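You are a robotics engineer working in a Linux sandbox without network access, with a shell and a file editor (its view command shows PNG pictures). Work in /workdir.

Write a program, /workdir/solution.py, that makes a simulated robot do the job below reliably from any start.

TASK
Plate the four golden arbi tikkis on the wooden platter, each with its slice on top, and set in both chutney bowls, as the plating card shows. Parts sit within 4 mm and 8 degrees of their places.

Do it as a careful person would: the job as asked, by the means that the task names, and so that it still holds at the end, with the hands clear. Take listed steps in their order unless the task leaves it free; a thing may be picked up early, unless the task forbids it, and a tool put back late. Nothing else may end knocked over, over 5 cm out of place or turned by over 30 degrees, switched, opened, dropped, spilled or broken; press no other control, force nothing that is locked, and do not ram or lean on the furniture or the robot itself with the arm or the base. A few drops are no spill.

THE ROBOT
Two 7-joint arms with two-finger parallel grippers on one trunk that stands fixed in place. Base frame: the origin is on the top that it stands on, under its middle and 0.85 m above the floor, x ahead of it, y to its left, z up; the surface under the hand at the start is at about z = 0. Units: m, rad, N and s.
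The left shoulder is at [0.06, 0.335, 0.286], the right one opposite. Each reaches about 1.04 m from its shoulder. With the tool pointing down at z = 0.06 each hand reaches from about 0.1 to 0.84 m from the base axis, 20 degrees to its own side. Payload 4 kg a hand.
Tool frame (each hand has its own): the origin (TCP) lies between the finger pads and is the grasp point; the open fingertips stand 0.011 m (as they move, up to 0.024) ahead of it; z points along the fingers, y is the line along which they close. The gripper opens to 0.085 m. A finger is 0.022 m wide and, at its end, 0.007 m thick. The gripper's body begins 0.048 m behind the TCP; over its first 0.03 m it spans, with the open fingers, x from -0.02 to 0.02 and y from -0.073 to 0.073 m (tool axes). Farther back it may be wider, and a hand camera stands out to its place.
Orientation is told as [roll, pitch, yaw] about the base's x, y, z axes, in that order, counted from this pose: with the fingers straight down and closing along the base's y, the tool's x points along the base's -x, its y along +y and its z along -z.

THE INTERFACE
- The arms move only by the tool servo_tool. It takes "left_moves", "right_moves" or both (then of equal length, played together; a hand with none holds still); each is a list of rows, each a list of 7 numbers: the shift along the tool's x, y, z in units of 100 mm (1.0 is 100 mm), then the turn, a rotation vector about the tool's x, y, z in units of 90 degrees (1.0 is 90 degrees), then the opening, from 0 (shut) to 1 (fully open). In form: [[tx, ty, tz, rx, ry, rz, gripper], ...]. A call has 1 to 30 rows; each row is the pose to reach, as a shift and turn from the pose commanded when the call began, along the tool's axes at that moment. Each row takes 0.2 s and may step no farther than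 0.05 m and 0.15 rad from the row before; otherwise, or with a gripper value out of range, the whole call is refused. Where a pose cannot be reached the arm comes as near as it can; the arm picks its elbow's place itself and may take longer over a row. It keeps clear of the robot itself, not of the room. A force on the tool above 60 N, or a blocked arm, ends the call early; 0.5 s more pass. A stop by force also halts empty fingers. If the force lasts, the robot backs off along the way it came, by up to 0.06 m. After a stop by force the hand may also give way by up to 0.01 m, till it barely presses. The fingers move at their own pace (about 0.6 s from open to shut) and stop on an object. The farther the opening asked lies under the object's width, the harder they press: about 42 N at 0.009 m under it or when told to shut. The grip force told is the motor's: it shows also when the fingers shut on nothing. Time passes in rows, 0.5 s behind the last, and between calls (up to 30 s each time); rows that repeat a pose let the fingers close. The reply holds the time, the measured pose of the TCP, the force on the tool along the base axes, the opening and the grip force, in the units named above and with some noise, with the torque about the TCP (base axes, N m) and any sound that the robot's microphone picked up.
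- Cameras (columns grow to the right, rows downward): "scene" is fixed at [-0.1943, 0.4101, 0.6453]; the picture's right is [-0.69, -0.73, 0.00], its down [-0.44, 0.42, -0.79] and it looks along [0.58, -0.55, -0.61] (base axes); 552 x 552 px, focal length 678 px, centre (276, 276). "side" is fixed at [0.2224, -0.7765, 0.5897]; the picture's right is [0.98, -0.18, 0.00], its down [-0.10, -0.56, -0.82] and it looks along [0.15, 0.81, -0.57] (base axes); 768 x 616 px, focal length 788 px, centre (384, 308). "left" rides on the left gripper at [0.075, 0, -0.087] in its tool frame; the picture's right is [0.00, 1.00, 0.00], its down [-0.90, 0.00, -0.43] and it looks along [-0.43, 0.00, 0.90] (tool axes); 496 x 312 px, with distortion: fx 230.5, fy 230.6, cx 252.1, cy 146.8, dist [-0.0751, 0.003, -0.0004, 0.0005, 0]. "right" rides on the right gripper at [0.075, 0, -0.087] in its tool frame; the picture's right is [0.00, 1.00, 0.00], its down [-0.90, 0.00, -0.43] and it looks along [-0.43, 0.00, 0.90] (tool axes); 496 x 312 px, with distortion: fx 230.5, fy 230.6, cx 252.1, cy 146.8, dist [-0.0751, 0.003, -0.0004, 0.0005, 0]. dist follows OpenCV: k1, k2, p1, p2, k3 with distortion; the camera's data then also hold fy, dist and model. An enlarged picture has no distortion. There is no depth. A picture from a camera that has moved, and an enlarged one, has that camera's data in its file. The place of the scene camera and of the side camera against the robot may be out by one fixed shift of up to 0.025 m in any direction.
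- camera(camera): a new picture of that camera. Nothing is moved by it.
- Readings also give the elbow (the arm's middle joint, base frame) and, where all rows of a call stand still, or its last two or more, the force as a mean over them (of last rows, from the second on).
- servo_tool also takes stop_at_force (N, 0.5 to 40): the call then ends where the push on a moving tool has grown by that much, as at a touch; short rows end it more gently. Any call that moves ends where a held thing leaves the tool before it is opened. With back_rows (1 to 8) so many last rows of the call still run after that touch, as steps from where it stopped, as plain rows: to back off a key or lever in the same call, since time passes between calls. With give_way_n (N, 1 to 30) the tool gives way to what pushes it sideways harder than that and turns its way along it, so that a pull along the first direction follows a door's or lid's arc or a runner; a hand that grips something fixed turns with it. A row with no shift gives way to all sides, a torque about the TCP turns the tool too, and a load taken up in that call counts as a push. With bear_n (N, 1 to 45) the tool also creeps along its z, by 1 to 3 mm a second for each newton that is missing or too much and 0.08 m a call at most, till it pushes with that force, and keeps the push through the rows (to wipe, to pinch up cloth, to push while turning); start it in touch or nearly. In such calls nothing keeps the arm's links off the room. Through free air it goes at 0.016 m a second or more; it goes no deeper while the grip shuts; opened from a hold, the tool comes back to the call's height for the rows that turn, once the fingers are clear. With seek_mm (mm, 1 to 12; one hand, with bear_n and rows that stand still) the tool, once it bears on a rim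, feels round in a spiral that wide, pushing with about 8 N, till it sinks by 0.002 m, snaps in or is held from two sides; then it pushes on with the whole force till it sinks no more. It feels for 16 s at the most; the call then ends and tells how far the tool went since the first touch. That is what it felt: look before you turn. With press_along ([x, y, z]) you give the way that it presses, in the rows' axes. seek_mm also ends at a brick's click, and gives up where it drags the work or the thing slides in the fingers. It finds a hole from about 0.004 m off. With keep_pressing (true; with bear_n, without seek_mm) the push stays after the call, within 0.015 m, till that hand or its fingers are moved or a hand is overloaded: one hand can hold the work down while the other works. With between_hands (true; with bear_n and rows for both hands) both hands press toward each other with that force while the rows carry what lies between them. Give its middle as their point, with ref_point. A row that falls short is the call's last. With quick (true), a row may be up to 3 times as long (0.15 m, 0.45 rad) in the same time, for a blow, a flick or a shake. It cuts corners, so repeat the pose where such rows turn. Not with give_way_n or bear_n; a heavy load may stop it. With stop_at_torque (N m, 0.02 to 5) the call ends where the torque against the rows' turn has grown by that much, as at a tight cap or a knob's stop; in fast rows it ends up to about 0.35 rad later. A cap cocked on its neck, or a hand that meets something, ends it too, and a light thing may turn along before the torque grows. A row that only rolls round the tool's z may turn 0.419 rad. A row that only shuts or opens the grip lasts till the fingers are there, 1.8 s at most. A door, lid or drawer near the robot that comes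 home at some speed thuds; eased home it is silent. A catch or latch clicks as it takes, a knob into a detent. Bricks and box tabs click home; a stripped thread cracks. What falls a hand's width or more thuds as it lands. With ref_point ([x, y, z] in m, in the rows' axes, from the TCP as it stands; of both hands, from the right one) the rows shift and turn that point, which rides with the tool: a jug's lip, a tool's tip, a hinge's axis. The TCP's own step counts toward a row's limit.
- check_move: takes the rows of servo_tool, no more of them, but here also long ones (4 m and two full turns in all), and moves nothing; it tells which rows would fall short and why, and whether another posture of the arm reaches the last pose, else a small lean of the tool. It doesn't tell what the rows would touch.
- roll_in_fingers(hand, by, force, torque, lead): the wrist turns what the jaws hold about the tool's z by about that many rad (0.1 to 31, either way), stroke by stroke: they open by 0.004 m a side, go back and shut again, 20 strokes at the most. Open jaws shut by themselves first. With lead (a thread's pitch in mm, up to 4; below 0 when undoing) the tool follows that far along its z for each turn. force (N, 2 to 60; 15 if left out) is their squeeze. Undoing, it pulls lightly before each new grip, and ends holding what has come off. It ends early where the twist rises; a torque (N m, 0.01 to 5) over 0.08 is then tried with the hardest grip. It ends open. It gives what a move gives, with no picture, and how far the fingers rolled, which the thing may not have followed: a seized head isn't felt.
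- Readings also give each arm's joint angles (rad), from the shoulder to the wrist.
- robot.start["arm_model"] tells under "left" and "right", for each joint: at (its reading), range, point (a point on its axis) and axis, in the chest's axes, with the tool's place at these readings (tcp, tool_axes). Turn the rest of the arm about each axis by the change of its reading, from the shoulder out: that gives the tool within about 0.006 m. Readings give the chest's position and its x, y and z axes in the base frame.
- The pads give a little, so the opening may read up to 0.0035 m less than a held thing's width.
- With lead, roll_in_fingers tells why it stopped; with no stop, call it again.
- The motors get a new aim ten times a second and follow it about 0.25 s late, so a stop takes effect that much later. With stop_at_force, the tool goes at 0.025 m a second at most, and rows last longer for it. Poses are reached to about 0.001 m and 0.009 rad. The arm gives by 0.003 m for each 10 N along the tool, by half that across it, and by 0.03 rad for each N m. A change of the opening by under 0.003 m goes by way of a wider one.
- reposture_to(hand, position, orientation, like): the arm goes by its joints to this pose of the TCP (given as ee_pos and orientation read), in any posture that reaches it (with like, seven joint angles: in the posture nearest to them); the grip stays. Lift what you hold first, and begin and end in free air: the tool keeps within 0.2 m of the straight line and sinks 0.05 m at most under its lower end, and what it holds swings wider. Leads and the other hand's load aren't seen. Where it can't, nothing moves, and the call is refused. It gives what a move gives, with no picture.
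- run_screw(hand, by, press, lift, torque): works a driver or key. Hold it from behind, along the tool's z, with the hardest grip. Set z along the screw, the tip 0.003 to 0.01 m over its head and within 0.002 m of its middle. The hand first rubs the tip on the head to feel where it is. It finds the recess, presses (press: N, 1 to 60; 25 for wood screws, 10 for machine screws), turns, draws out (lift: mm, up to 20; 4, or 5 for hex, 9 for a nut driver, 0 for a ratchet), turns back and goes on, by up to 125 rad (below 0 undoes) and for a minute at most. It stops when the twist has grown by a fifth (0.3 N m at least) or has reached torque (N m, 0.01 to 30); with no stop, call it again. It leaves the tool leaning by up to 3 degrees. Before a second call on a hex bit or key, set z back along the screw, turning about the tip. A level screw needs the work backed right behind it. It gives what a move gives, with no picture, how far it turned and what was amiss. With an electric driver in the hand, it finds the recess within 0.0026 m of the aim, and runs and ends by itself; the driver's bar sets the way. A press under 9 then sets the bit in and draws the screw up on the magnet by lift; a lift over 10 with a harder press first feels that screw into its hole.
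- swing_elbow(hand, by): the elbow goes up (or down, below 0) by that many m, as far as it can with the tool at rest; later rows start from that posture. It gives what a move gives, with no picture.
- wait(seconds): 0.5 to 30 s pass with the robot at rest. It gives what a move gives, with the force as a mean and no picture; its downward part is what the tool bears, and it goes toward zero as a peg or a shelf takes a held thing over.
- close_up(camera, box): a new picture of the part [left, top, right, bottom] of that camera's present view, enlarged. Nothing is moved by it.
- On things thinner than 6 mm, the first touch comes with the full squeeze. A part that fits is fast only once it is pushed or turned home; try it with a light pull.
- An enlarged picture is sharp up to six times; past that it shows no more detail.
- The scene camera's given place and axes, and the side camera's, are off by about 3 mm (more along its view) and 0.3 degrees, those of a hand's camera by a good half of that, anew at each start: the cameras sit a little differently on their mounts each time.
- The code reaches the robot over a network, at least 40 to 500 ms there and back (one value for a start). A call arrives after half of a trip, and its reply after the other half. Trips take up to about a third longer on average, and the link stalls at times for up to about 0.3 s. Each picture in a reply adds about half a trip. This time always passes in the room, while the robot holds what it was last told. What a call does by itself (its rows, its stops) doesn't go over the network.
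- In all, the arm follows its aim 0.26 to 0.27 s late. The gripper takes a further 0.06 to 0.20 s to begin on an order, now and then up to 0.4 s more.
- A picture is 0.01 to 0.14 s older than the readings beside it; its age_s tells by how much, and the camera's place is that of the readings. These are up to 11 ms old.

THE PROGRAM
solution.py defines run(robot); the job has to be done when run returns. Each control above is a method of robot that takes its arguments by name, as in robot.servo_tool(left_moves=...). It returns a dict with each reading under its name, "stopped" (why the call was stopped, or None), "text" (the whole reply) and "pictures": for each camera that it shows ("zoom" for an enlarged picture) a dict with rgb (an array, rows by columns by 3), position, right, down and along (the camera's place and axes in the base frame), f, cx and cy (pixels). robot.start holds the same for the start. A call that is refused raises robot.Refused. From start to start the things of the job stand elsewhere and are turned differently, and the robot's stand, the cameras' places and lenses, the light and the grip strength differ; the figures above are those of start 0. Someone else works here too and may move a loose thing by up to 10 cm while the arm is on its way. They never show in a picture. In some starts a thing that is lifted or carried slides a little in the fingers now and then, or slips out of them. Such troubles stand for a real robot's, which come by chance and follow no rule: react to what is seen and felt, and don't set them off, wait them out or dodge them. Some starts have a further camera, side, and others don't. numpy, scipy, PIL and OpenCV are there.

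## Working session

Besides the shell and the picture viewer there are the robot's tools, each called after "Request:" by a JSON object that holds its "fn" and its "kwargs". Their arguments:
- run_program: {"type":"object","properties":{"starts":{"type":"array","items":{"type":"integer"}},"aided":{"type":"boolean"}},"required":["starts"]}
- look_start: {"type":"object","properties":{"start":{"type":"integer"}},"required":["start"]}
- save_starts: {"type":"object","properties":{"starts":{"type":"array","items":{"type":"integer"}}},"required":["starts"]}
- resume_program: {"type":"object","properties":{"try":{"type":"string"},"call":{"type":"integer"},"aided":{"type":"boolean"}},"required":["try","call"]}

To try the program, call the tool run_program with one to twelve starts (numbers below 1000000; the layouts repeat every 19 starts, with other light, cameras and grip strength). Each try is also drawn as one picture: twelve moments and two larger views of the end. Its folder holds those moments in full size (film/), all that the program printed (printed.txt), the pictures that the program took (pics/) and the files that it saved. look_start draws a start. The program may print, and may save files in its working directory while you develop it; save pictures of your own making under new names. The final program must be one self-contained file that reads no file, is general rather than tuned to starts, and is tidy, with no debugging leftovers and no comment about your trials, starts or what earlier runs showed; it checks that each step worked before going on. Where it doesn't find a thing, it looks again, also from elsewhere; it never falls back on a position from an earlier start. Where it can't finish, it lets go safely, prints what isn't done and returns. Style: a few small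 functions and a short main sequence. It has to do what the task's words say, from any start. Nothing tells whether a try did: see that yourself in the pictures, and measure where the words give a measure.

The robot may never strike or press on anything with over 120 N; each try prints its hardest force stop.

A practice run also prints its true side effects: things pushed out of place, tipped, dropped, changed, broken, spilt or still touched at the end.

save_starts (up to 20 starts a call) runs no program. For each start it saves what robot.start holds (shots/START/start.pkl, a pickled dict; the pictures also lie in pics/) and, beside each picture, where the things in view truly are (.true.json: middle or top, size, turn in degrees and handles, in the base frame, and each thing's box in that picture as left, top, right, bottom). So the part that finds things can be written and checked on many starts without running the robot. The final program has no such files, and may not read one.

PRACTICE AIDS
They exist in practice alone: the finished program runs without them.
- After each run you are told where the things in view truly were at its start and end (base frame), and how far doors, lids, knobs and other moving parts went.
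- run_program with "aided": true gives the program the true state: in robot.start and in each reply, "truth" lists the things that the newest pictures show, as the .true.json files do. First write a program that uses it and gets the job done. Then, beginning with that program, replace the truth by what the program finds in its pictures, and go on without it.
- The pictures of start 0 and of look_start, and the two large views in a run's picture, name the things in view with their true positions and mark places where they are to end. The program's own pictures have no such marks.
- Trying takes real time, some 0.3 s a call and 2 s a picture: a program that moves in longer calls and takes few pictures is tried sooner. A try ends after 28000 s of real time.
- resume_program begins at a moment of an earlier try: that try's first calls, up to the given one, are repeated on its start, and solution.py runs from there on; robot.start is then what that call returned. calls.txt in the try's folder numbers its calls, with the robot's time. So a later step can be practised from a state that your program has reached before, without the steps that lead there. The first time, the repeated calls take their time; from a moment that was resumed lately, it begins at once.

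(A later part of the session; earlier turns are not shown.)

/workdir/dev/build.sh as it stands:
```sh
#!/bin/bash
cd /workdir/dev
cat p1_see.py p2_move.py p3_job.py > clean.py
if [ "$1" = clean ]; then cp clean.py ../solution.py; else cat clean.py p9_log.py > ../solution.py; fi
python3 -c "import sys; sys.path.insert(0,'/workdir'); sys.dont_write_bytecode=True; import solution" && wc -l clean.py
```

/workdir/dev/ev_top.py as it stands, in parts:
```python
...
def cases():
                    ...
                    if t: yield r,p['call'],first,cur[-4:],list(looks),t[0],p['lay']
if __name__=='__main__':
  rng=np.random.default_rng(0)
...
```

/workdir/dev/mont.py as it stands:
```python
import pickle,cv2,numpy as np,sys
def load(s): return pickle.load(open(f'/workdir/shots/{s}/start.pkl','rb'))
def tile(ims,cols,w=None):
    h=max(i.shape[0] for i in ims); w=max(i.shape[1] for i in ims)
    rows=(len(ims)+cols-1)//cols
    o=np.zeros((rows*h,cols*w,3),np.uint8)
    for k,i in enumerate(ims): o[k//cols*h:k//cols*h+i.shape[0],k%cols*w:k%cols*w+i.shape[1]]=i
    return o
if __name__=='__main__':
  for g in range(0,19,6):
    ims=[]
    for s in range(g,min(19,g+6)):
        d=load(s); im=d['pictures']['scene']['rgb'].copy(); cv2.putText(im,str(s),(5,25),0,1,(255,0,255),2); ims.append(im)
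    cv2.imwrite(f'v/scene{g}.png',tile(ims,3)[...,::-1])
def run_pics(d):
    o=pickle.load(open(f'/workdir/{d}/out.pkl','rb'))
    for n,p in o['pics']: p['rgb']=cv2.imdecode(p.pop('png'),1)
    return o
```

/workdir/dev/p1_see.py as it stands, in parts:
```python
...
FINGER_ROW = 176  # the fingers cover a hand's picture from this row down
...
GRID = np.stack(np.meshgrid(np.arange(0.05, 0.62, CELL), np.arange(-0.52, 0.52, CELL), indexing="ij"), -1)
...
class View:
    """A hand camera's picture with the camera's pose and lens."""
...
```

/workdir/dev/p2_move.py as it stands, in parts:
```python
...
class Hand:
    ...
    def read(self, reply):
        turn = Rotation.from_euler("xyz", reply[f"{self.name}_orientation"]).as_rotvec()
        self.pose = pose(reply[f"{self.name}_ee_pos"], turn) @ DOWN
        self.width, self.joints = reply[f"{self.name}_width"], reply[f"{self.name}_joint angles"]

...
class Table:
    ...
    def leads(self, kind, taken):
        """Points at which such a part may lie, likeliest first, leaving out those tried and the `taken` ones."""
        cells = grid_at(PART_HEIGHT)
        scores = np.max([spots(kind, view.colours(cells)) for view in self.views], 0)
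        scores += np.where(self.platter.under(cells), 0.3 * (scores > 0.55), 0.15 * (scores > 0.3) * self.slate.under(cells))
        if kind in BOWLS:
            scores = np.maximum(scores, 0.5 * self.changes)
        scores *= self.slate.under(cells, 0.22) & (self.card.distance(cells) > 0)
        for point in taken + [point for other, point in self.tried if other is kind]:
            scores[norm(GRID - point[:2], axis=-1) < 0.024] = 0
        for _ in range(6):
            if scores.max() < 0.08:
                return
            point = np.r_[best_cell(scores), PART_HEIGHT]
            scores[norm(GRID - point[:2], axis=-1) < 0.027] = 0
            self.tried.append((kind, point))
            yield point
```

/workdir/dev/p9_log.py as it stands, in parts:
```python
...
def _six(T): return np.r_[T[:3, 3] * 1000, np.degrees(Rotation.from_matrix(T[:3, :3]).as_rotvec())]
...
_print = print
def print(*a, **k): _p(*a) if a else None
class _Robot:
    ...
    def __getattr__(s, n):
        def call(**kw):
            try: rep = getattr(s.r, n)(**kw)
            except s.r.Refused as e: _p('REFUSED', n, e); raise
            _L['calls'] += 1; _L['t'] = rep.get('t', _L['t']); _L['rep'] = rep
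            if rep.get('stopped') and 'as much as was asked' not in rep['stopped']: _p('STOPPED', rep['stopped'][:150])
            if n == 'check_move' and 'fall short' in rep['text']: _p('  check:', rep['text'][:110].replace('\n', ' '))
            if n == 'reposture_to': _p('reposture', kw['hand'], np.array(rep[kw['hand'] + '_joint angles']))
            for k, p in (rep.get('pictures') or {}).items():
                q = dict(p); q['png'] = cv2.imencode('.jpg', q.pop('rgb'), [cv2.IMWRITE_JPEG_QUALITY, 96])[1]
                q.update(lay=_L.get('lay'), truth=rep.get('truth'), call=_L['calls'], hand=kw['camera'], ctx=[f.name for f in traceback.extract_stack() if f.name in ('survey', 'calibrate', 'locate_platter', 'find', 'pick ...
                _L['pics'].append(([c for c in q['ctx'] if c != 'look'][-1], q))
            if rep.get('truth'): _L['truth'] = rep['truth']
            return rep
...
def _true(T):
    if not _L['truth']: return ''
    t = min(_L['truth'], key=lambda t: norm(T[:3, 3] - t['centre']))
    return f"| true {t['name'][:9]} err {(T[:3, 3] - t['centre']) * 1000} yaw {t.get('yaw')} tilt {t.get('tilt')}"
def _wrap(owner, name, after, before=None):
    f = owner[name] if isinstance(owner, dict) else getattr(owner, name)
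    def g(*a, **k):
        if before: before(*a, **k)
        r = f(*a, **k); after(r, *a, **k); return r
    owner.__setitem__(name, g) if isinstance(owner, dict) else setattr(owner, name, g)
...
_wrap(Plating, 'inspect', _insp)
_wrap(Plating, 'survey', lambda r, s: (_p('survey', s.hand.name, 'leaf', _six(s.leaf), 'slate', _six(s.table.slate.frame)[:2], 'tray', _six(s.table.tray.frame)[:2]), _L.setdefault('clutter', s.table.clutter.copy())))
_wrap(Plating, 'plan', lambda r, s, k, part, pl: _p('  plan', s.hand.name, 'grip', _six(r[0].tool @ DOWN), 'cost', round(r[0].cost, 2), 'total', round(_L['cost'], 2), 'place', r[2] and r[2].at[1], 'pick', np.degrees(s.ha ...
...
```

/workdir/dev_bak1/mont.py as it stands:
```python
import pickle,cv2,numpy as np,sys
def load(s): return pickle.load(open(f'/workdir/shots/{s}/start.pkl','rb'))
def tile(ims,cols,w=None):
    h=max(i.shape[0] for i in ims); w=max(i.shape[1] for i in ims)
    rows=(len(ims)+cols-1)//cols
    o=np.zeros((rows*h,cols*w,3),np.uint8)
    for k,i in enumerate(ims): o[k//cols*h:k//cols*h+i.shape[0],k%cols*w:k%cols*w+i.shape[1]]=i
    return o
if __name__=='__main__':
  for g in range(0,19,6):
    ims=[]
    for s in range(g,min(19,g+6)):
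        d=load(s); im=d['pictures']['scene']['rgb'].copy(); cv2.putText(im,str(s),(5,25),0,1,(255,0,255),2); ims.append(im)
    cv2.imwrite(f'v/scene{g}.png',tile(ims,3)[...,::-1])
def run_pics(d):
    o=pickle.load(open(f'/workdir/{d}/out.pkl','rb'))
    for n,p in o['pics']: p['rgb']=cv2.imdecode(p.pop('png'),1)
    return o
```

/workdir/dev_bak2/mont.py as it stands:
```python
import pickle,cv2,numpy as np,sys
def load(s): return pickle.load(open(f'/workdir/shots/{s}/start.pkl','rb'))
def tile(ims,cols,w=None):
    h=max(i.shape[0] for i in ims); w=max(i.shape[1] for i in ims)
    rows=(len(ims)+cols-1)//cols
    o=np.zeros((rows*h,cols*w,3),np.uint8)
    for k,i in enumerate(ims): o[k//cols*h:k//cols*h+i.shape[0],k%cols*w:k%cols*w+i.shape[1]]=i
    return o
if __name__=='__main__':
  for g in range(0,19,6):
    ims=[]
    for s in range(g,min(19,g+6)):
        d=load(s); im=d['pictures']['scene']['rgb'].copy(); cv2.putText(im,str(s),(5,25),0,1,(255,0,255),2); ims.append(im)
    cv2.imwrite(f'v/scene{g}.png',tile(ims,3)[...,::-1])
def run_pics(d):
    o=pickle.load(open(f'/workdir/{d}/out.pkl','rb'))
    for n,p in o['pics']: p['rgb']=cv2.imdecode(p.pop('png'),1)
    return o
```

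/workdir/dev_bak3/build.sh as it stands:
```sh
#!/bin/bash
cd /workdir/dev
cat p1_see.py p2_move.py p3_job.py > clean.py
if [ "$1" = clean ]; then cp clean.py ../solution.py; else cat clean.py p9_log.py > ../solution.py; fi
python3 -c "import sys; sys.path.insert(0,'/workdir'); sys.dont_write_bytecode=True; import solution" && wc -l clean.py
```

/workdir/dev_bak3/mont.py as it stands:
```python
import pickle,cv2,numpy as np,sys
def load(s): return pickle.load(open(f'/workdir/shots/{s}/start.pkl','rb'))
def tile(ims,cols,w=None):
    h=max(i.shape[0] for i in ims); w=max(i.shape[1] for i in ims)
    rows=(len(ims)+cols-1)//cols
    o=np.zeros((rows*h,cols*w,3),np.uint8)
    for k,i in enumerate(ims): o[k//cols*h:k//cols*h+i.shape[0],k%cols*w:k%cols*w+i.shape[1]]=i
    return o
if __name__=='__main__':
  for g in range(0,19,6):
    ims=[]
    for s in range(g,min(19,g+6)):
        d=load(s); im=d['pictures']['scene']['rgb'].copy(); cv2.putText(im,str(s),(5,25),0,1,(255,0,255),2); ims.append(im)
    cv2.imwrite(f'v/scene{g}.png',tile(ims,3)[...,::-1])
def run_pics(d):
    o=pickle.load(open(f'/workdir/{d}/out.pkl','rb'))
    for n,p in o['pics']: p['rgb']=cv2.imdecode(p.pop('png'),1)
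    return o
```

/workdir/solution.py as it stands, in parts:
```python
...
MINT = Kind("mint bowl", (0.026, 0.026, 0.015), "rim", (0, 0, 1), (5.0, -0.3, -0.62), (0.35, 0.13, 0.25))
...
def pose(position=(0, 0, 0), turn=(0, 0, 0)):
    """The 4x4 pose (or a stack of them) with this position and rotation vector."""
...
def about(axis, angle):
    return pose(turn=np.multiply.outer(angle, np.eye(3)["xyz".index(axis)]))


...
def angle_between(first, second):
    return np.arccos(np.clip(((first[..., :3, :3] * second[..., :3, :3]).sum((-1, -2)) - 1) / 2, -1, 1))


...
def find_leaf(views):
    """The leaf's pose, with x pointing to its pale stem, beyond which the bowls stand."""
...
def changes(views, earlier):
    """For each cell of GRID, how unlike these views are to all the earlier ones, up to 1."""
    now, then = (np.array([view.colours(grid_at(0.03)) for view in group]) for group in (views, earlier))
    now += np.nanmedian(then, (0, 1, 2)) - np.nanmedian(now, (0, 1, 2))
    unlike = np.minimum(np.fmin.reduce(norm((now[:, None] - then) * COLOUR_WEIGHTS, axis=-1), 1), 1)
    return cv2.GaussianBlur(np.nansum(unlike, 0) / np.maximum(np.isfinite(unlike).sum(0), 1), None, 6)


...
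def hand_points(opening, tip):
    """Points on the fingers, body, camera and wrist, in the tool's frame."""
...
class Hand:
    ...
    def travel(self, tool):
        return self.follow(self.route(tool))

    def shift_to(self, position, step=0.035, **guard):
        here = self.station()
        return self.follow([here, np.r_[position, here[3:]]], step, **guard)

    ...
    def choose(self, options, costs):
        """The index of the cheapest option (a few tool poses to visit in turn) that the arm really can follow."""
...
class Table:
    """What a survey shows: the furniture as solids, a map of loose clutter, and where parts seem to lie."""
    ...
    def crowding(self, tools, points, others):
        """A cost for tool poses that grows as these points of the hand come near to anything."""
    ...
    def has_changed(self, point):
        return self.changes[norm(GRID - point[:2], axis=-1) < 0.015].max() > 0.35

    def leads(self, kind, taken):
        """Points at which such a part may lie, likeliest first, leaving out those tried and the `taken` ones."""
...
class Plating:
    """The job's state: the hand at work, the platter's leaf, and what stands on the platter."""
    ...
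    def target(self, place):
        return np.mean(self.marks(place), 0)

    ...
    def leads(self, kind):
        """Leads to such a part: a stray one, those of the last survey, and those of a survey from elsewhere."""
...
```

```bash
cd /workdir/dev && cat > inject.py <<'EOF'

# practice only: let parts fall out of the fingers to exercise the recovery
_plate = Plating.plate; _done = set()
def _drop(s, place, spin):
    kind, grip, part = s.carried; hand = s.hand
    if kind in _TILT and kind not in _done:
        _done.add(kind); rng = np.random.default_rng(int(abs(part[0, 3]) * 1e7)); u = rng.random()
        at = u * part[:2, 3] + (1 - u) * s.target(place)[:2, 3]; tilt = rng.uniform(*_TILT[kind])
        ends = np.concatenate([pose([*at, 0.095]) @ about("z", np.arange(24) * np.pi / 12) @ about("y", t) for t in (tilt, -tilt)])
        try:
            k = hand.choose((ends @ grip.tool)[:, None], s.table.crowding(ends @ grip.tool, hand_points(0.064, 0.02), []) + rng.random(48) + 0.3 * angle_between(ends @ grip.tool, hand.pose))
            hand.travel(ends[k] @ grip.tool); was = hand.opening; hand.grip(min(0.085, grip.width + 0.025)); hand.grip(hand.opening); hand.shift_to(hand.pose[:3, 3] + [0, 0, 0.03]); hand.grip(was)
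            _print('dropped', kind.name, at.round(3), 'tilt', round(tilt, 2))
        except OutOfReach: _print('no drop')
    return _plate(s, place, spin)
Plating.plate = _drop
_wrap(_G, 'measure_toppled', lambda r, v, near: _print(f"[{_L['t']:.0f}s #{_L['calls']}] toppled", near * 1000, None if r is None else f'{_six(r)} {_true(r)}'))
EOF
cat > inj.sh <<'EOF'
#!/bin/bash
cd /workdir/dev; ./build.sh; cat inject.py >> ../solution.py; echo "_TILT = $1" >> ../solution.py
EOF
chmod +x inj.sh; sed -i "s/'survey', 'calibrate', 'locate_platter', 'find', 'pick'/'survey', 'calibrate', 'locate_platter', 'find', 'pick'/; s/_wrap(Plating, 'survey', lambda r, s:/_wrap(Plating, 'survey', lambda r, s, *a:/" p9_log.py; ./inj.sh "{MINT: (1.0, 1.25), TAMARIND: (0.8, 1.2)}"
cat > smoke.py <<'EOF'
from ev_top import *
import warnings; warnings.simplefilter('error')
for r,c,first,cur,looks,t,lay in cases():
    T0=Table(first,find_leaf(first),None); t0=time.time(); T=Table(cur,find_leaf(cur),T0); t1=time.time()-t0
    L=list(T.leads(MINT,[])); d=[norm(p[:2]-t['centre'][:2])*1000 for p in L]
    print(r,c,t['tilt'],np.array(d).round(),[int(T.has_changed(p)) for p in L],round(t1,1),T0.changes.max(),flush=True)
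EOF
export MALLOC_TRIM_THRESHOLD_=1000000000 MALLOC_MMAP_THRESHOLD_=1000000000; python3 smoke.py
```

```text
893 clean.py
019_start3 59 80 [378. 360. 350. 404.  21.  13.] [1, 1, 1, 1, 1, 1] 5.8 0.0
019_start3 87 80 [ 12. 252.  42. 230.  21.  52.] [1, 1, 1, 1, 1, 1] 6.6 0.0
019_start3 117 80 [190.  12. 174.  26. 217. 163.] [1, 1, 1, 1, 1, 1] 6.5 0.0
019_start3 143 80 [199.   9. 175.  34. 218.  19.] [1, 1, 1, 1, 1, 1] 5.5 0.0
019_start3 169 0 [ 18. 150.  15. 147.  16.  56.] [1, 1, 1, 1, 1, 1] 5.3 0.0
019_start3 196 38 [  7. 170.  21. 162.  53.  23.] [1, 1, 1, 1, 1, 1] 5.8 0.0
019_start12 59 81 [389.   7. 364.  21. 414.  27.] [1, 1, 1, 1, 1, 1] 4.5 0.0
019_start12 86 81 [ 10. 253.  25.  17. 226.  27.] [1, 1, 1, 1, 1, 1] 4.6 0.0
019_start12 113 80 [191.  11. 164.  17.  26. 217.] [1, 1, 1, 1, 1, 1] 5.0 0.0
019_start12 142 80 [200.   8. 183.  29. 220.  21.] [1, 1, 1, 1, 1, 1] 5.3 0.0
019_start12 170 80 [144.  12. 133. 158. 115.  16.] [1, 1, 1, 1, 1, 1] 6.1 0.0
019_start12 198 37 [  9.  27. 167.  18. 144.  26.] [1, 1, 1, 1, 1, 1] 5.9 0.0
019_start12 230 0 [  1. 100.  26. 197.  62. 165.] [1, 1, 1, 1, 1, 1] 6.2 0.0
019_start13 60 81 [462. 434.   1. 485. 448. 335.] [1, 1, 1, 1, 1, 1] 6.0 0.0
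019_start13 90 81 [317.  12. 289.  28.  20. 364.] [1, 1, 1, 1, 1, 1] 5.0 0.0
019_start13 118 81 [273.  13. 246. 298. 258.  19.] [1, 1, 1, 1, 1, 1] 5.1 0.0
019_start13 146 80 [204.   9. 183. 231. 487. 180.] [1, 1, 1, 1, 1, 1] 5.2 0.0
019_start13 173 31 [  5. 264. 243.  23. 279. 271.] [1, 1, 1, 1, 1, 1] 6.0 0.0
019_start13 200 20 [ 15.  14. 268. 242.  22. 486.] [1, 1, 1, 1, 1, 1] 6.0 0.0
019_start13 230 0 [  1.  39. 681. 708.  26.  53.] [1, 1, 1, 1, 1, 1] 6.3 0.0
019_start13 257 0 [  1.  27. 675.  73.  28. 648.] [1, 1, 1, 1, 1, 1] 6.4 0.0
019_start13 284 0 [ 16.  12. 208.  64. 182.  27.] [1, 1, 1, 0, 1, 1] 7.0 0.0
019_start13 310 0 [  1.  33. 102.  78.  26. 119.] [1, 1, 1, 1, 1, 1] 6.1 0.0Exception ignored in: <_io.FileIO name='/workdir/runs/019_start3/out.pkl' mode='rb' closefd=True>
Traceback (most recent call last):
  File "/workdir/dev/mont.py", line 16, in run_pics
    o=pickle.load(open(f'/workdir/{d}/out.pkl','rb'))
ResourceWarning: unclosed file <_io.BufferedReader name='/workdir/runs/019_start3/out.pkl'>
Exception ignored in: <_io.FileIO name='/workdir/runs/019_start3/log.txt' mode='rb' closefd=True>
Traceback (most recent call last):
  File "/workdir/dev/ev_top.py", line 6, in mount
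    v=np.array(re.search(r'mount \[(.*?)\]',open(f'/workdir/runs/{r}/log.txt').read()).group(1).split(),float); return pose(v[:3]/1000,np.radians(v[3:]))
ResourceWarning: unclosed file <_io.TextIOWrapper name='/workdir/runs/019_start3/log.txt' mode='r' encoding='UTF-8'>
Exception ignored in: <_io.FileIO name='/workdir/runs/019_start12/out.pkl' mode='rb' closefd=True>
Traceback (most recent call last):
  File "/workdir/dev/mont.py", line 16, in run_pics
    o=pickle.load(open(f'/workdir/{d}/out.pkl','rb'))
ResourceWarning: unclosed file <_io.BufferedReader name='/workdir/runs/019_start12/out.pkl'>
Exception ignored in: <_io.FileIO name='/workdir/runs/019_start12/log.txt' mode='rb' closefd=True>
Traceback (most recent call last):
  File "/workdir/dev/ev_top.py", line 6, in mount
    v=np.array(re.search(r'mount \[(.*?)\]',open(f'/workdir/runs/{r}/log.txt').read()).group(1).split(),float); return pose(v[:3]/1000,np.radians(v[3:]))
ResourceWarning: unclosed file <_io.TextIOWrapper name='/workdir/runs/019_start12/log.txt' mode='r' encoding='UTF-8'>
Exception ignored in: <_io.FileIO name='/workdir/runs/019_start13/out.pkl' mode='rb' closefd=True>
Traceback (most recent call last):
  File "/workdir/dev/mont.py", line 16, in run_pics
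    o=pickle.load(open(f'/workdir/{d}/out.pkl','rb'))
ResourceWarning: unclosed file <_io.BufferedReader name='/workdir/runs/019_start13/out.pkl'>
Exception ignored in: <_io.FileIO name='/workdir/runs/019_start13/log.txt' mode='rb' closefd=True>
Traceback (most recent call last):
  File "/workdir/dev/ev_top.py", line 6, in mount
    v=np.array(re.search(r'mount \[(.*?)\]',open(f'/workdir/runs/{r}/log.txt').read()).group(1).split(),float); return pose(v[:3]/1000,np.radians(v[3:]))
ResourceWarning: unclosed file <_io.TextIOWrapper name='/workdir/runs/019_start13/log.txt' mode='r' encoding='UTF-8'>
```

```bash
cd /workdir/dev && python3 - <<'EOF'
def sub(f, a, b):
    s=open(f).read(); assert s.count(a)==1,(f,a,s.count(a)); open(f,'w').write(s.replace(a,b))
sub('p2_move.py','''            scores = np.maximum(scores, 0.5 * self.changes)
''','''            peaks = self.changes == cv2.dilate(self.changes, np.ones((25, 25)))
            scores = np.maximum(scores, 0.5 * self.changes * peaks)
''')
EOF
./inj.sh "{MINT: (1.0, 1.25), TAMARIND: (0.8, 1.2)}"; sed -i "s/warnings.simplefilter('error')/warnings.simplefilter('error',RuntimeWarning)/" smoke.py
export MALLOC_TRIM_THRESHOLD_=1000000000 MALLOC_MMAP_THRESHOLD_=1000000000; python3 smoke.py 2>&1 | cut -c1-110
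```

```text
894 clean.py
019_start3 59 80 [378.  21. 295.  90. 588. 290.] [1, 1, 0, 0, 1, 0] 9.9 0.0
019_start3 87 80 [ 12. 252.  42.  52.  66.  30.] [1, 1, 1, 1, 0, 1] 9.8 0.0
019_start3 117 80 [190.  12. 377. 135. 120. 113.] [1, 1, 1, 0, 0, 0] 9.2 0.0
019_start3 143 80 [199.   9. 408. 109.  81. 220.] [1, 1, 1, 0, 0, 0] 9.8 0.0
019_start3 169 0 [ 18. 150.  56. 200. 246. 263.] [1, 1, 1, 0, 0, 1] 9.8 0.0
019_start3 196 38 [  7. 170.  53.  87. 349. 160.] [1, 1, 1, 1, 1, 0] 9.9 0.0
019_start12 59 81 [389.   7. 334. 323. 148. 170.] [1, 1, 0, 0, 0, 0] 9.3 0.0
019_start12 86 81 [ 10. 253.  43.  51.  18.  58.] [1, 1, 1, 1, 1, 0] 9.8 0.0
019_start12 113 80 [191.  11. 136. 120. 114. 401.] [1, 1, 0, 0, 0, 1] 9.6 0.0
019_start12 142 80 [200.   8. 229. 108. 217.  80.] [1, 1, 0, 0, 0, 0] 9.1 0.0
019_start12 170 80 [144.  12. 258. 253. 199. 171.] [1, 1, 1, 0, 0, 0] 10.5 0.0
019_start12 198 37 [  9.  27. 167. 167. 187. 156.] [1, 1, 1, 0, 0, 0] 9.7 0.0
019_start12 230 0 [  1. 100. 197. 220. 251. 129.] [1, 1, 1, 1, 1, 1] 9.5 0.0
019_start13 60 81 [462.   1. 335. 535. 321. 308.] [1, 1, 1, 1, 0, 0] 10.6 0.0
019_start13 90 81 [317.  12.  20. 364.  22. 462.] [1, 1, 1, 1, 1, 1] 9.5 0.0
019_start13 118 81 [273.  13. 418. 383. 135. 119.] [1, 1, 1, 1, 0, 0] 9.9 0.0
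019_start13 146 80 [204.   9. 487.  79. 109. 414.] [1, 1, 1, 0, 0, 1] 10.0 0.0
019_start13 173 31 [  5. 264. 548. 278. 184. 214.] [1, 1, 1, 1, 0, 0] 10.0 0.0
019_start13 200 20 [ 15.  14. 268. 486. 139. 164.] [1, 1, 1, 1, 0, 0] 9.9 0.0
019_start13 230 0 [  1.  39. 681. 193. 177. 187.] [1, 1, 1, 1, 0, 0] 9.1 0.0
019_start13 257 0 [  1.  27. 675.  73. 220. 166.] [1, 1, 1, 1, 1, 0] 9.5 0.0
019_start13 284 0 [ 16.  12. 208.  64.  27.  45.] [1, 1, 1, 0, 1, 1] 9.1 0.0
019_start13 310 0 [  1.  33. 102. 103. 218. 622.] [1, 1, 1, 1, 1, 1] 9.9 0.0
```

Request:
{"fn": "run_program", "kwargs": {"starts": [3,5,6,8], "aided": true}}

```text
start 3: the program ran to its end; ended at 1328 s after 575 calls; force stops 0; side effects: none; picture: runs/020_start3/film.png
truly, at the start (base frame, m): wooden platter middle [0.27, -0.115, 0.019], turned -90.0 degrees; golden tikki middle [0.42, -0.033, 0.022], turned -6.0 degrees; golden tikki middle [0.42, -0.099, 0.022], turned 7.0 degrees; golden tikki middle [0.42, -0.231, 0.022], turned 3.0 degrees; golden tikki middle [0.42, -0.297, 0.022], turned -8.0 degrees; cucumber slice middle [0.206, 0.052, 0.016], turned 101.0 degrees; onion slice middle [0.362, 0.043, 0.016], turned -100.0 degrees; cucumber slice middle [0.335, 0.1, 0.016], turned 78.0 degrees; onion slice middle [0.447, 0.109, 0.016], turned 28.0 degrees; mint chutney bowl middle [0.32, -0.305, 0.025], turned -90.0 degrees; tamarind chutney bowl middle [0.242, -0.316, 0.025], turned 76.0 degrees; plating card middle [0.583, -0.115, 0.133], turned -90.0 degrees; curled dried red chilli middle [0.443, -0.414, 0.007], turned -90.0 degrees; small black clay pot middle [0.51, -0.473, 0.042], turned -122.0 degrees; coriander powder cup middle [0.357, 0.196, 0.018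], turned -90.0 degrees; burnt tikki middle [0.42, -0.165, 0.022], turned -2.0 degrees
truly, at the end (base frame, m): wooden platter middle [0.27, -0.115, 0.019], turned -90.0 degrees; golden tikki middle [0.238, -0.145, 0.036], turned -1.0 degrees; golden tikki middle [0.238, -0.027, 0.036], turned 0.0 degrees; golden tikki middle [0.236, -0.085, 0.036], turned 0.0 degrees; golden tikki middle [0.236, -0.204, 0.036], turned 180.0 degrees; cucumber slice middle [0.238, -0.026, 0.05], turned 86.0 degrees; onion slice middle [0.236, -0.087, 0.05], turned -129.0 degrees; cucumber slice middle [0.238, -0.146, 0.05], turned 49.0 degrees; onion slice middle [0.237, -0.203, 0.05], turned -17.0 degrees; mint chutney bowl middle [0.305, -0.069, 0.035], turned -129.0 degrees; tamarind chutney bowl middle [0.305, -0.16, 0.035], turned 31.0 degrees; hob's lower key middle [0.4, 0.475, 0.058], slid to -0.0 (shut 0.0, open 0.002); hob's higher key middle [0.4, 0.425, 0.058], slid to -0.0 (shut 0.0, open 0.002); small black clay pot middle [0.51, -0.473, 0.042], turned -122.0 degrees; induction hob middle [0.535, 0.525, 0.029], turned -90.0 degrees; curled dried red chilli middle [0.443, -0.414, 0.007], turned -90.0 degrees
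truly, parts that move: hob's lower key slides from 0 (shut) to 2 (open) mm: -0 at the start, -0 to -0 on the way, -0 at the end; hob's higher key slides from 0 (shut) to 2 (open) mm: -0 at the start, -0 to -0 on the way, -0 at the end
dropped mint bowl [ 0.3 -0.2] tilt 1.1
[137s #64] Setback: the mint bowl left the fingers.
[193s #90] measure mint bowl [ 316. -304.   24.] None
[206s #95] toppled [ 316. -304.   30.] None
[238s #100] measure mint bowl [ 472. -442.   24.] None
[254s #108] toppled [ 472. -442.   30.] None
[288s #115] measure mint bowl [280. 300.  24.] None
[303s #121] toppled [280. 300.  30.] None
[354s #130] measure mint bowl [316. 314.  24.] None
[379s #138] toppled [316. 314.  30.] None
[416s #144] measure mint bowl [266. 176.  24.] None
[431s #150] toppled [266. 176.  30.] None
[472s #157] measure mint bowl [ 220. -222.   24.] None
[509s #171] measure mint bowl [ 318. -306.   24.] None
[522s #176] toppled [ 318. -306.   30.] None
[554s #181] measure mint bowl [ 350. -264.   24.] None
[569s #187] toppled [ 350. -264.   30.] [ 354.8 -282.5   32.7   80.8   -9.    10.3] | true mint chut err [-0.2 -0.5 -0.3] yaw 176.0 tilt 81
[569s #188]   plan right grip [ -9.3   0.   13.6   0.  -80.2   0. ] cost 0.0 total 2.41 place None pick [-90.6   1.    2.4] put [ 
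[632s #211] inspect 0 good;  STRAY
dropped tamarind bowl [ 0.3 -0.2] tilt 0.98
[731s #267] Setback: the tamarind bowl left the fingers.
[1313s #574] inspect 10 good; min[ 0.3  
[1328s #575] All parts are plated.
[1328s #575] real 1599 cpu 435
TRUE min 1.0 tam 0.3 tik 1.4/y0 tik 0.9/y0 tik 1.4/y-1 tik 0.9/y0 cuc 1.5 cuc 2.0 oni 1.7 oni 0.8

start 5: the program ran to its end; ended at 784 s after 473 calls; force stops 0; side effects: none; picture: runs/020_start5/film.png
truly, at the start (base frame, m): wooden platter middle [0.22, -0.015, 0.019], turned -90.0 degrees; golden tikki middle [0.37, 0.067, 0.022], turned -6.0 degrees; golden tikki middle [0.37, 0.001, 0.022], turned 7.0 degrees; golden tikki middle [0.364, -0.137, 0.022], turned 20.0 degrees; golden tikki middle [0.37, -0.197, 0.022], turned -8.0 degrees; cucumber slice middle [0.189, 0.142, 0.016], turned -159.0 degrees; onion slice middle [0.285, 0.202, 0.016], turned -96.0 degrees; cucumber slice middle [0.238, 0.194, 0.016], turned 125.0 degrees; onion slice middle [0.378, 0.18, 0.016], turned -123.0 degrees; mint chutney bowl middle [0.255, -0.186, 0.025], turned 88.0 degrees; tamarind chutney bowl middle [0.144, -0.245, 0.025], turned -73.0 degrees; plating card middle [0.533, -0.015, 0.133], turned -90.0 degrees; burnt tikki middle [0.37, -0.065, 0.022], turned -2.0 degrees; draining tray middle [0.37, -0.065, 0.014], turned -90.0 degrees; curled dried red chilli middle [0.393, -0.314, 0.007], turned -90.0 degrees; smallest raw taro slice middle [0.486, -0.299, 0.004], turned -90.0 degrees
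truly, at the end (base frame, m): wooden platter middle [0.22, -0.015, 0.019], turned -90.0 degrees; golden tikki middle [0.187, 0.074, 0.036], turned 0.0 degrees; golden tikki middle [0.187, -0.044, 0.036], turned 1.0 degrees; golden tikki middle [0.187, -0.103, 0.036], turned 0.0 degrees; golden tikki middle [0.187, 0.015, 0.036], turned 0.0 degrees; cucumber slice middle [0.186, -0.043, 0.05], turned -173.0 degrees; onion slice middle [0.186, 0.016, 0.05], turned -95.0 degrees; cucumber slice middle [0.187, 0.073, 0.05], turned 126.0 degrees; onion slice middle [0.186, -0.104, 0.05], turned -169.0 degrees; mint chutney bowl middle [0.256, 0.031, 0.035], turned 104.0 degrees; tamarind chutney bowl middle [0.256, -0.061, 0.035], turned -78.0 degrees; hob's higher key middle [0.35, 0.525, 0.058], slid to -0.0 (shut 0.0, open 0.002); hob's lower key middle [0.35, 0.575, 0.058], slid to -0.0 (shut 0.0, open 0.002); enamelled steel kadai middle [0.524, 0.625, 0.104], turned -90.0 degrees; small black clay pot middle [0.46, -0.373, 0.042], turned -122.0 degrees; steel spice spoon middle [0.43, -0.53, 0.006], turned -90.0 degrees
truly, parts that move: hob's higher key slides from 0 (shut) to 2 (open) mm: -0 at the start, -0 to -0 on the way, -0 at the end; hob's lower key slides from 0 (shut) to 2 (open) mm: -0 at the start, -0 to -0 on the way, -0 at the end
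dropped mint bowl [ 0.3 -0. ] tilt 1.12
[92s #47] Setback: the mint bowl left the fingers.
dropped tamarind bowl [ 0.2 -0.2] tilt 1.17
[204s #121] Setback: the tamarind bowl left the fingers.
[722s #441] inspect 9 good; min[ 0.5  0.
[769s #472] inspect 10 good; min[ 0.5  0
[784s #473] All parts are plated.
[784s #473] real 1058 cpu 232
TRUE min 1.6 tam 1.6 tik 0.6/y0 tik 0.6/y0 tik 0.6/y1 tik 0.6/y0 cuc 0.8 cuc 1.7 oni 1.7 oni 1.0

start 6: the program ran to its end; ended at 634 s after 235 calls; force stops 0; side effects: none; picture: runs/020_start6/film.png
truly, at the start (base frame, m): wooden platter middle [0.27, -0.015, 0.019], turned -90.0 degrees; golden tikki middle [0.42, 0.067, 0.022], turned -6.0 degrees; golden tikki middle [0.32, -0.201, 0.018], turned 69.0 degrees; golden tikki middle [0.42, -0.131, 0.022], turned 3.0 degrees; golden tikki middle [0.42, -0.197, 0.022], turned -8.0 degrees; cucumber slice middle [0.217, 0.152, 0.016], turned 91.0 degrees; onion slice middle [0.35, 0.17, 0.016], turned -90.0 degrees; cucumber slice middle [0.256, 0.207, 0.016], turned 2.0 degrees; onion slice middle [0.43, 0.16, 0.016], turned 102.0 degrees; mint chutney bowl middle [0.231, -0.282, 0.015], turned -67.0 degrees; tamarind chutney bowl middle [0.23, -0.205, 0.025], turned -90.0 degrees; plating card middle [0.583, -0.015, 0.133], turned -90.0 degrees; small black clay pot middle [0.51, -0.373, 0.042], turned -122.0 degrees; coriander powder cup middle [0.357, 0.296, 0.018], turned -90.0 degrees; curled dried red chilli middle [0.443, -0.314, 0.007], turned -90.0 degrees; smallest raw taro slice middle [0.536, -0.299, 0.004], turned -90.0 degrees
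truly, at the end (base frame, m): wooden platter middle [0.27, -0.015, 0.019], turned -90.0 degrees; golden tikki middle [0.42, 0.067, 0.022], turned -6.0 degrees; golden tikki middle [0.321, -0.203, 0.018], turned 68.0 degrees; golden tikki middle [0.42, -0.131, 0.022], turned 3.0 degrees; golden tikki middle [0.42, -0.197, 0.022], turned -8.0 degrees; cucumber slice middle [0.217, 0.152, 0.016], turned 91.0 degrees; onion slice middle [0.35, 0.17, 0.016], turned -90.0 degrees; cucumber slice middle [0.256, 0.207, 0.016], turned 2.0 degrees; onion slice middle [0.43, 0.16, 0.016], turned 102.0 degrees; mint chutney bowl middle [0.292, -0.169, 0.034], turned -75.0 degrees; tamarind chutney bowl middle [0.23, -0.205, 0.025], turned -90.0 degrees; wooden tikki presser middle [0.28, -0.535, 0.058], turned -90.0 degrees; small black clay pot middle [0.51, -0.373, 0.042], turned -122.0 degrees; steel spice spoon middle [0.497, -0.553, 0.006], turned -89.0 degrees; dry mango powder cup middle [0.356, 0.369, 0.018], turned -90.0 degrees; boiled oval cream arbi middle [0.354, -0.674, 0.04]
dropped mint bowl [ 0.3 -0.2] tilt 1.07
[97s #47] Setback: the mint bowl left the fingers.
[139s #68] measure mint bowl [ 228. -278.   24.] None
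[153s #74] toppled [ 228. -278.   30.] None
[183s #79] measure mint bowl [ 282. -156.   24.] None
[197s #85] toppled [ 282. -156.   30.] [ 291.9 -168.5   33.1  -21.    73.8   17.7] | true mint chut err [-0.1  0.5 -0.9] yaw -78.0 tilt 76
[197s #86]   plan left grip [ -9.3   0.   13.6   0.  -80.2   0. ] cost 0.0 total 3.12 place None pick [28.3 10.1  0.9] put [180.  
[235s #93] Setback: the fingers did not get hold of the toppled bowl.
[271s #113] measure mint bowl [ 228. -278.   24.] None
[280s #122] toppled [ 228. -278.   30.] None
[311s #127] measure mint bowl [ 280. -156.   24.] None
[325s #133] toppled [ 280. -156.   30.] [ 292.  -168.6   32.9  -21.1   74.    17.8] | true mint chut err [ 0.   0.4 -1.1] yaw -78.0 tilt 76
[325s #134]   plan left grip [  -9.3    0.    13.6 -116.    -0.   137.7] cost 0.0 total 3.11 place None pick [208.4  10.    1.1] p
[362s #141] Setback: the fingers did not get hold of the toppled bowl.
[402s #162] measure mint bowl [ 228. -278.   24.] None
[411s #167] toppled [ 228. -278.   30.] None
[440s #172] measure mint bowl [ 282. -156.   24.] None
[454s #178] toppled [ 282. -156.   30.] [ 292.2 -168.5   33.2  -28.5   71.4    7.6] | true mint chut err [ 0.2  0.5 -0.8] yaw -77.0 tilt 76
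[454s #179]   plan left grip [ -8.4   0.   16.3 -94.1  -0.  153.5] cost 0.0 total 3.04 place None pick [210.7   4.   17.8] put [22
[491s #185] Setback: the fingers did not get hold of the toppled bowl.
[530s #206] measure mint bowl [ 228. -278.   24.] None
[539s #211] toppled [ 228. -278.   30.] None
[573s #216] measure mint bowl [ 282. -156.   24.] None
[586s #222] toppled [ 282. -156.   30.] [ 292.5 -168.8   32.7  -21.3   74.7   17.9] | true mint chut err [ 0.5  0.2 -1.3] yaw -77.0 tilt 77
[586s #225]   plan left grip [ -8.4   0.   16.3 -94.1  -0.  153.5] cost 0.0 total 4.16 place None pick [209.8   1.4  16.8] put [22
[626s #232] Setback: the fingers did not get hold of the toppled bowl.
[634s #235] Not done: mint bowl, tamarind bowl, tikki, tikki, tikki, tikki, cucumber slice, cucumber slice, onion slice, onion sli
[634s #235] real 926 cpu 339
TRUE min 199.4/t77 tam 163.4 tik 183.9/y-6 tik 191.2/y-6 tik 179.5/y68 tik 130.9/y68 cuc 87.6 cuc 200.3 oni 195.3 oni 297.9

start 8: the program ran to its end; ended at 1058 s after 486 calls; force stops 0; side effects: none; picture: runs/020_start8/film.png
truly, at the start (base frame, m): wooden platter middle [0.27, -0.065, 0.019], turned -90.0 degrees; golden tikki middle [0.418, 0.091, 0.018], turned 7.0 degrees; golden tikki middle [0.42, -0.049, 0.022], turned 7.0 degrees; golden tikki middle [0.255, -0.338, 0.008], turned 44.0 degrees; golden tikki middle [0.435, -0.178, 0.022], turned 60.0 degrees; cucumber slice middle [0.22, 0.12, 0.016], turned -90.0 degrees; onion slice middle [0.35, 0.12, 0.016], turned -90.0 degrees; cucumber slice middle [0.274, 0.138, 0.016], turned -76.0 degrees; onion slice middle [0.431, 0.152, 0.016], turned 98.0 degrees; mint chutney bowl middle [0.32, -0.255, 0.025], turned -90.0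 degrees; tamarind chutney bowl middle [0.201, -0.243, 0.025], turned -177.0 degrees; coriander powder cup middle [0.357, 0.246, 0.018], turned -90.0 degrees; plating card middle [0.583, -0.065, 0.133], turned -90.0 degrees; red chilli powder cup middle [0.29, 0.233, 0.018], turned -90.0 degrees; burnt tikki middle [0.42, -0.115, 0.022], turned -2.0 degrees; small black clay pot middle [0.51, -0.423, 0.042], turned -122.0 degrees
truly, at the end (base frame, m): wooden platter middle [0.27, -0.065, 0.019], turned -90.0 degrees; golden tikki middle [0.237, 0.023, 0.036], turned 1.0 degrees; golden tikki middle [0.237, -0.035, 0.036], turned 0.0 degrees; golden tikki middle [0.237, -0.153, 0.036], turned 0.0 degrees; golden tikki middle [0.238, -0.094, 0.036], turned 0.0 degrees; cucumber slice middle [0.238, -0.097, 0.05], turned -103.0 degrees; onion slice middle [0.235, -0.036, 0.05], turned -121.0 degrees; cucumber slice middle [0.238, 0.024, 0.05], turned -91.0 degrees; onion slice middle [0.238, -0.154, 0.05], turned 53.0 degrees; mint chutney bowl middle [0.305, -0.021, 0.035], turned -30.0 degrees; tamarind chutney bowl middle [0.306, -0.11, 0.035], turned -165.0 degrees; small black clay pot middle [0.51, -0.423, 0.042], turned -122.0 degrees; wooden tikki presser middle [0.28, -0.585, 0.058], turned -90.0 degrees; steel spice spoon middle [0.493, -0.585, 0.006], turned -86.0 degrees; long dried red chilli middle [0.339, -0.365, 0.005], turned -90.0 degrees; curled dried red chilli middle [0.443, -0.364, 0.007], turned -90.0 degrees
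dropped mint bowl [ 0.3 -0.2] tilt 1.03
[111s #49] Setback: the mint bowl left the fingers.
dropped tamarind bowl [ 0.2 -0.2] tilt 0.89
[243s #117] Setback: the tamarind bowl left the fingers.
[284s #137] measure tamarind bowl [296. -18.  24.] None
[300s #143] toppled [296. -18.  30.] None
[333s #148] measure tamarind bowl [ 318. -256.   24.] None
[348s #154] toppled [ 318. -256.   30.] None
[384s #159] measure tamarind bowl [ 198. -248.   24.] None
[399s #168] toppled [ 198. -248.   30.] None
[433s #173] measure tamarind bowl [ 256. -206.   24.] None
[448s #182] toppled [ 256. -206.   30.] [ 255.2 -221.9   32.2   81.8    1.2    1. ] | true tamarind  err [-0.8  0.1 -0.8] yaw -179.0 tilt 81
[448s #183]   plan left grip [  -9.3    0.    13.6 -116.    -0.   137.7] cost 0.0 total 1.86 place None pick [91.4  1.6  0.3] put 
[515s #206] inspect 1 good; min[ 0.1 -0.
[1042s #485] inspect 10 good; min[ 0.  -
[1058s #486] All parts are plated.
[1058s #486] real 1372 cpu 330
TRUE min 1.0 tam 1.3 tik 0.6/y1 tik 0.6/y0 tik 1.4/y0 tik 0.6/y0 cuc 1.5 cuc 2.9 oni 1.8 oni 1.5
```

```bash
cd /workdir; grep -n -A7 "plan left" runs/020_start6/log.txt | cut -c1-210 | sed -n 9,44p; cd dev; python3 - <<'EOF'
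from mont import *
o=run_pics('runs/020_start6')
ims=[cv2.resize(p['rgb'],(400,300)) for n,p in o['pics'] if p['call'] in range(78,93)]
cv2.imwrite('/workdir/v/s.png',tile(ims,3)[...,::-1]); print([(n,p['call']) for n,p in o['pics'] if p['call'] in range(78,93)])
EOF
```

```text
--
18:[197s #86]   plan left grip [ -9.3   0.   13.6   0.  -80.2   0. ] cost 0.0 total 3.12 place None pick [28.3 10.1  0.9] put [180.    0.   48.7]
19-[227s #88]   pick fit [ 1.9 -0.2 -0.  -0.  -0.  -0. ] 0.68
20-[235s #93]   creep touch [ 0.3 -1.2  6.4] F [0.4 0.4 0.5]
21-[235s #93] Setback: the fingers did not get hold of the toppled bowl.
22-[248s #103] survey left leaf [237.9 -15.2  28.    0.    0.   -0.3] slate [330.8 -14.9] tray [420. -65.]
23-[263s #108] inspect 0 good;  
24-[271s #113] measure mint bowl [ 228. -278.   24.] None
25-[271s #114]   check: left hand would fall short: row 3, 4 (row 3: joint 7 at its end (1 is at the shoulder); short by 0.002 m and 0
--
30:[325s #134]   plan left grip [  -9.3    0.    13.6 -116.    -0.   137.7] cost 0.0 total 3.11 place None pick [208.4  10.    1.1] put [210.   24.4 -42.2]
31-[354s #136]   pick fit [ 0.1  0.2 -0.1  0.  -0.  -0. ] 0.76
32-[362s #141]   creep touch [ 1.6 -1.1  5.2] F [-0.5 -0.6  1.1]
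33-[362s #141] Setback: the fingers did not get hold of the toppled bowl.
34-[363s #142]   grip 75.0 -> 75.3 0.1
35-[379s #152] survey left leaf [238.1 -15.   28.    0.    0.   -0.3] slate [330.6 -15. ] tray [420. -65.]
36-[394s #157] inspect 0 good;  
37-[402s #162] measure mint bowl [ 228. -278.   24.] None
--
39:[454s #179]   plan left grip [ -8.4   0.   16.3 -94.1  -0.  153.5] cost 0.0 total 3.04 place None pick [210.7   4.   17.8] put [225.   22.3 -22.3]
40-[484s #181]   pick fit [-0.1  0.2 -0.1  0.   0.   0. ] 0.79
41-[491s #185]   creep touch [ 3.  -0.9  8.3] F [-0.9  1.   0.5]
42-[491s #185] Setback: the fingers did not get hold of the toppled bowl.
43-[492s #186]   grip 75.1 -> 75.3 0.0
44-[508s #196] survey left leaf [238.  -14.9  28.    0.    0.   -0.2] slate [330.8 -15.1] tray [420.  -65.3]
45-[523s #201] inspect 0 good;  
46-[530s #206] measure mint bowl [ 228. -278.   24.] None
--
50:[586s #225]   plan left grip [ -8.4   0.   16.3 -94.1  -0.  153.5] cost 0.0 total 4.16 place None pick [209.8   1.4  16.8] put [225.   22.3 -22.3]
51-[618s #227]   pick fit [-0.4  0.3 -0.1 -0.   0.  -0. ] 0.76
52-[626s #232]   creep touch [ 2.  -0.5  6.4] F [-0.2 -0.6  1.1]
53-[626s #232] Setback: the fingers did not get hold of the toppled bowl.
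54-[634s #235] Not done: mint bowl, tamarind bowl, tikki, tikki, tikki, tikki, cucumber slice, cucumber slice, onion slice, onion slice.
55-[634s #235] real 926 cpu 339
[('find', 79), ('find', 83), ('find', 85), ('pick', 88)]
```

View /workdir/v/s.png

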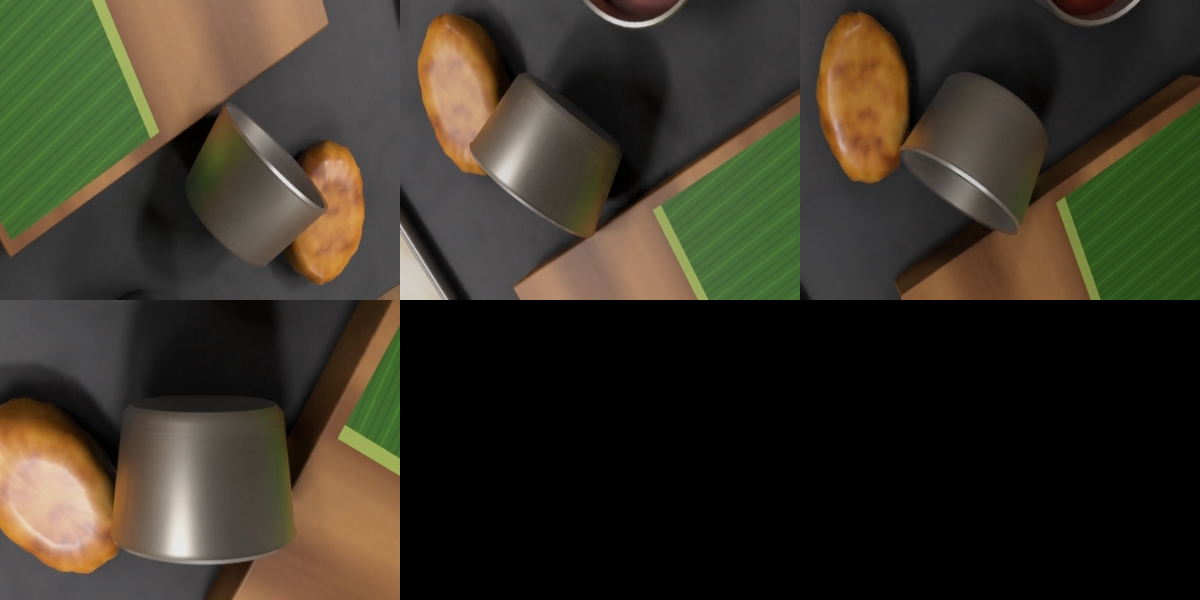

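```bash
cd /workdir/dev && cat > ev_chg.py <<'EOF'
from ev_top import *
def surveys(r):
    o=run_pics('runs/'+r); M={}; ms=re.findall(r'mount \[(.*?)\]',open(f'/workdir/runs/{r}/log.txt').read())
    for n,p in o['pics']:
        if n=='calibrate' and p['hand'] not in M and len(M)<len(ms):
            v=np.array(ms[len(M)].split(),float); M[p['hand']]=pose(v[:3]/1000,np.radians(v[3:]))
    vs=[]
    for n,p in o['pics']:
        if n=='survey':
            v=View({**p,'rgb':p['rgb'][:FINGER_ROW]}); v.pose=v.pose@M[p['hand']]; v.p=p; vs.append(v)
    return [vs[i:i+4] for i in range(0,len(vs)-3,4)]
if __name__=='__main__':
    sv=surveys('020_start3'); print([(s[0].p['hand'],s[0].p['call']) for s in sv])
    ims=[v.p['rgb'][:FINGER_ROW] for s in sv[:2] for v in (s if s[0].p['hand']=='left' else s[::-1])]
    c=changes(sv[1],sv[0]); im=np.uint8(np.dstack([c[::-1,::-1]]*3)*255)
    a=tile([ims[i//2+4*(i%2)] for i in range(8)],2); out=np.zeros((a.shape[0]+im.shape[0],a.shape[1],3),np.uint8); out[:a.shape[0]]=a; out[a.shape[0]:,:im.shape[1]]=im
    cv2.imwrite('/workdir/v/s.png',out[...,::-1]); print(c[norm(GRID-[.355,-.282],axis=-1)<0.02].max())
EOF
export MALLOC_TRIM_THRESHOLD_=1000000000 MALLOC_MMAP_THRESHOLD_=1000000000; python3 ev_chg.py
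```

```text
[('left', 3), ('right', 70), ('left', 159), ('left', 271)]
0.735564323462096
```

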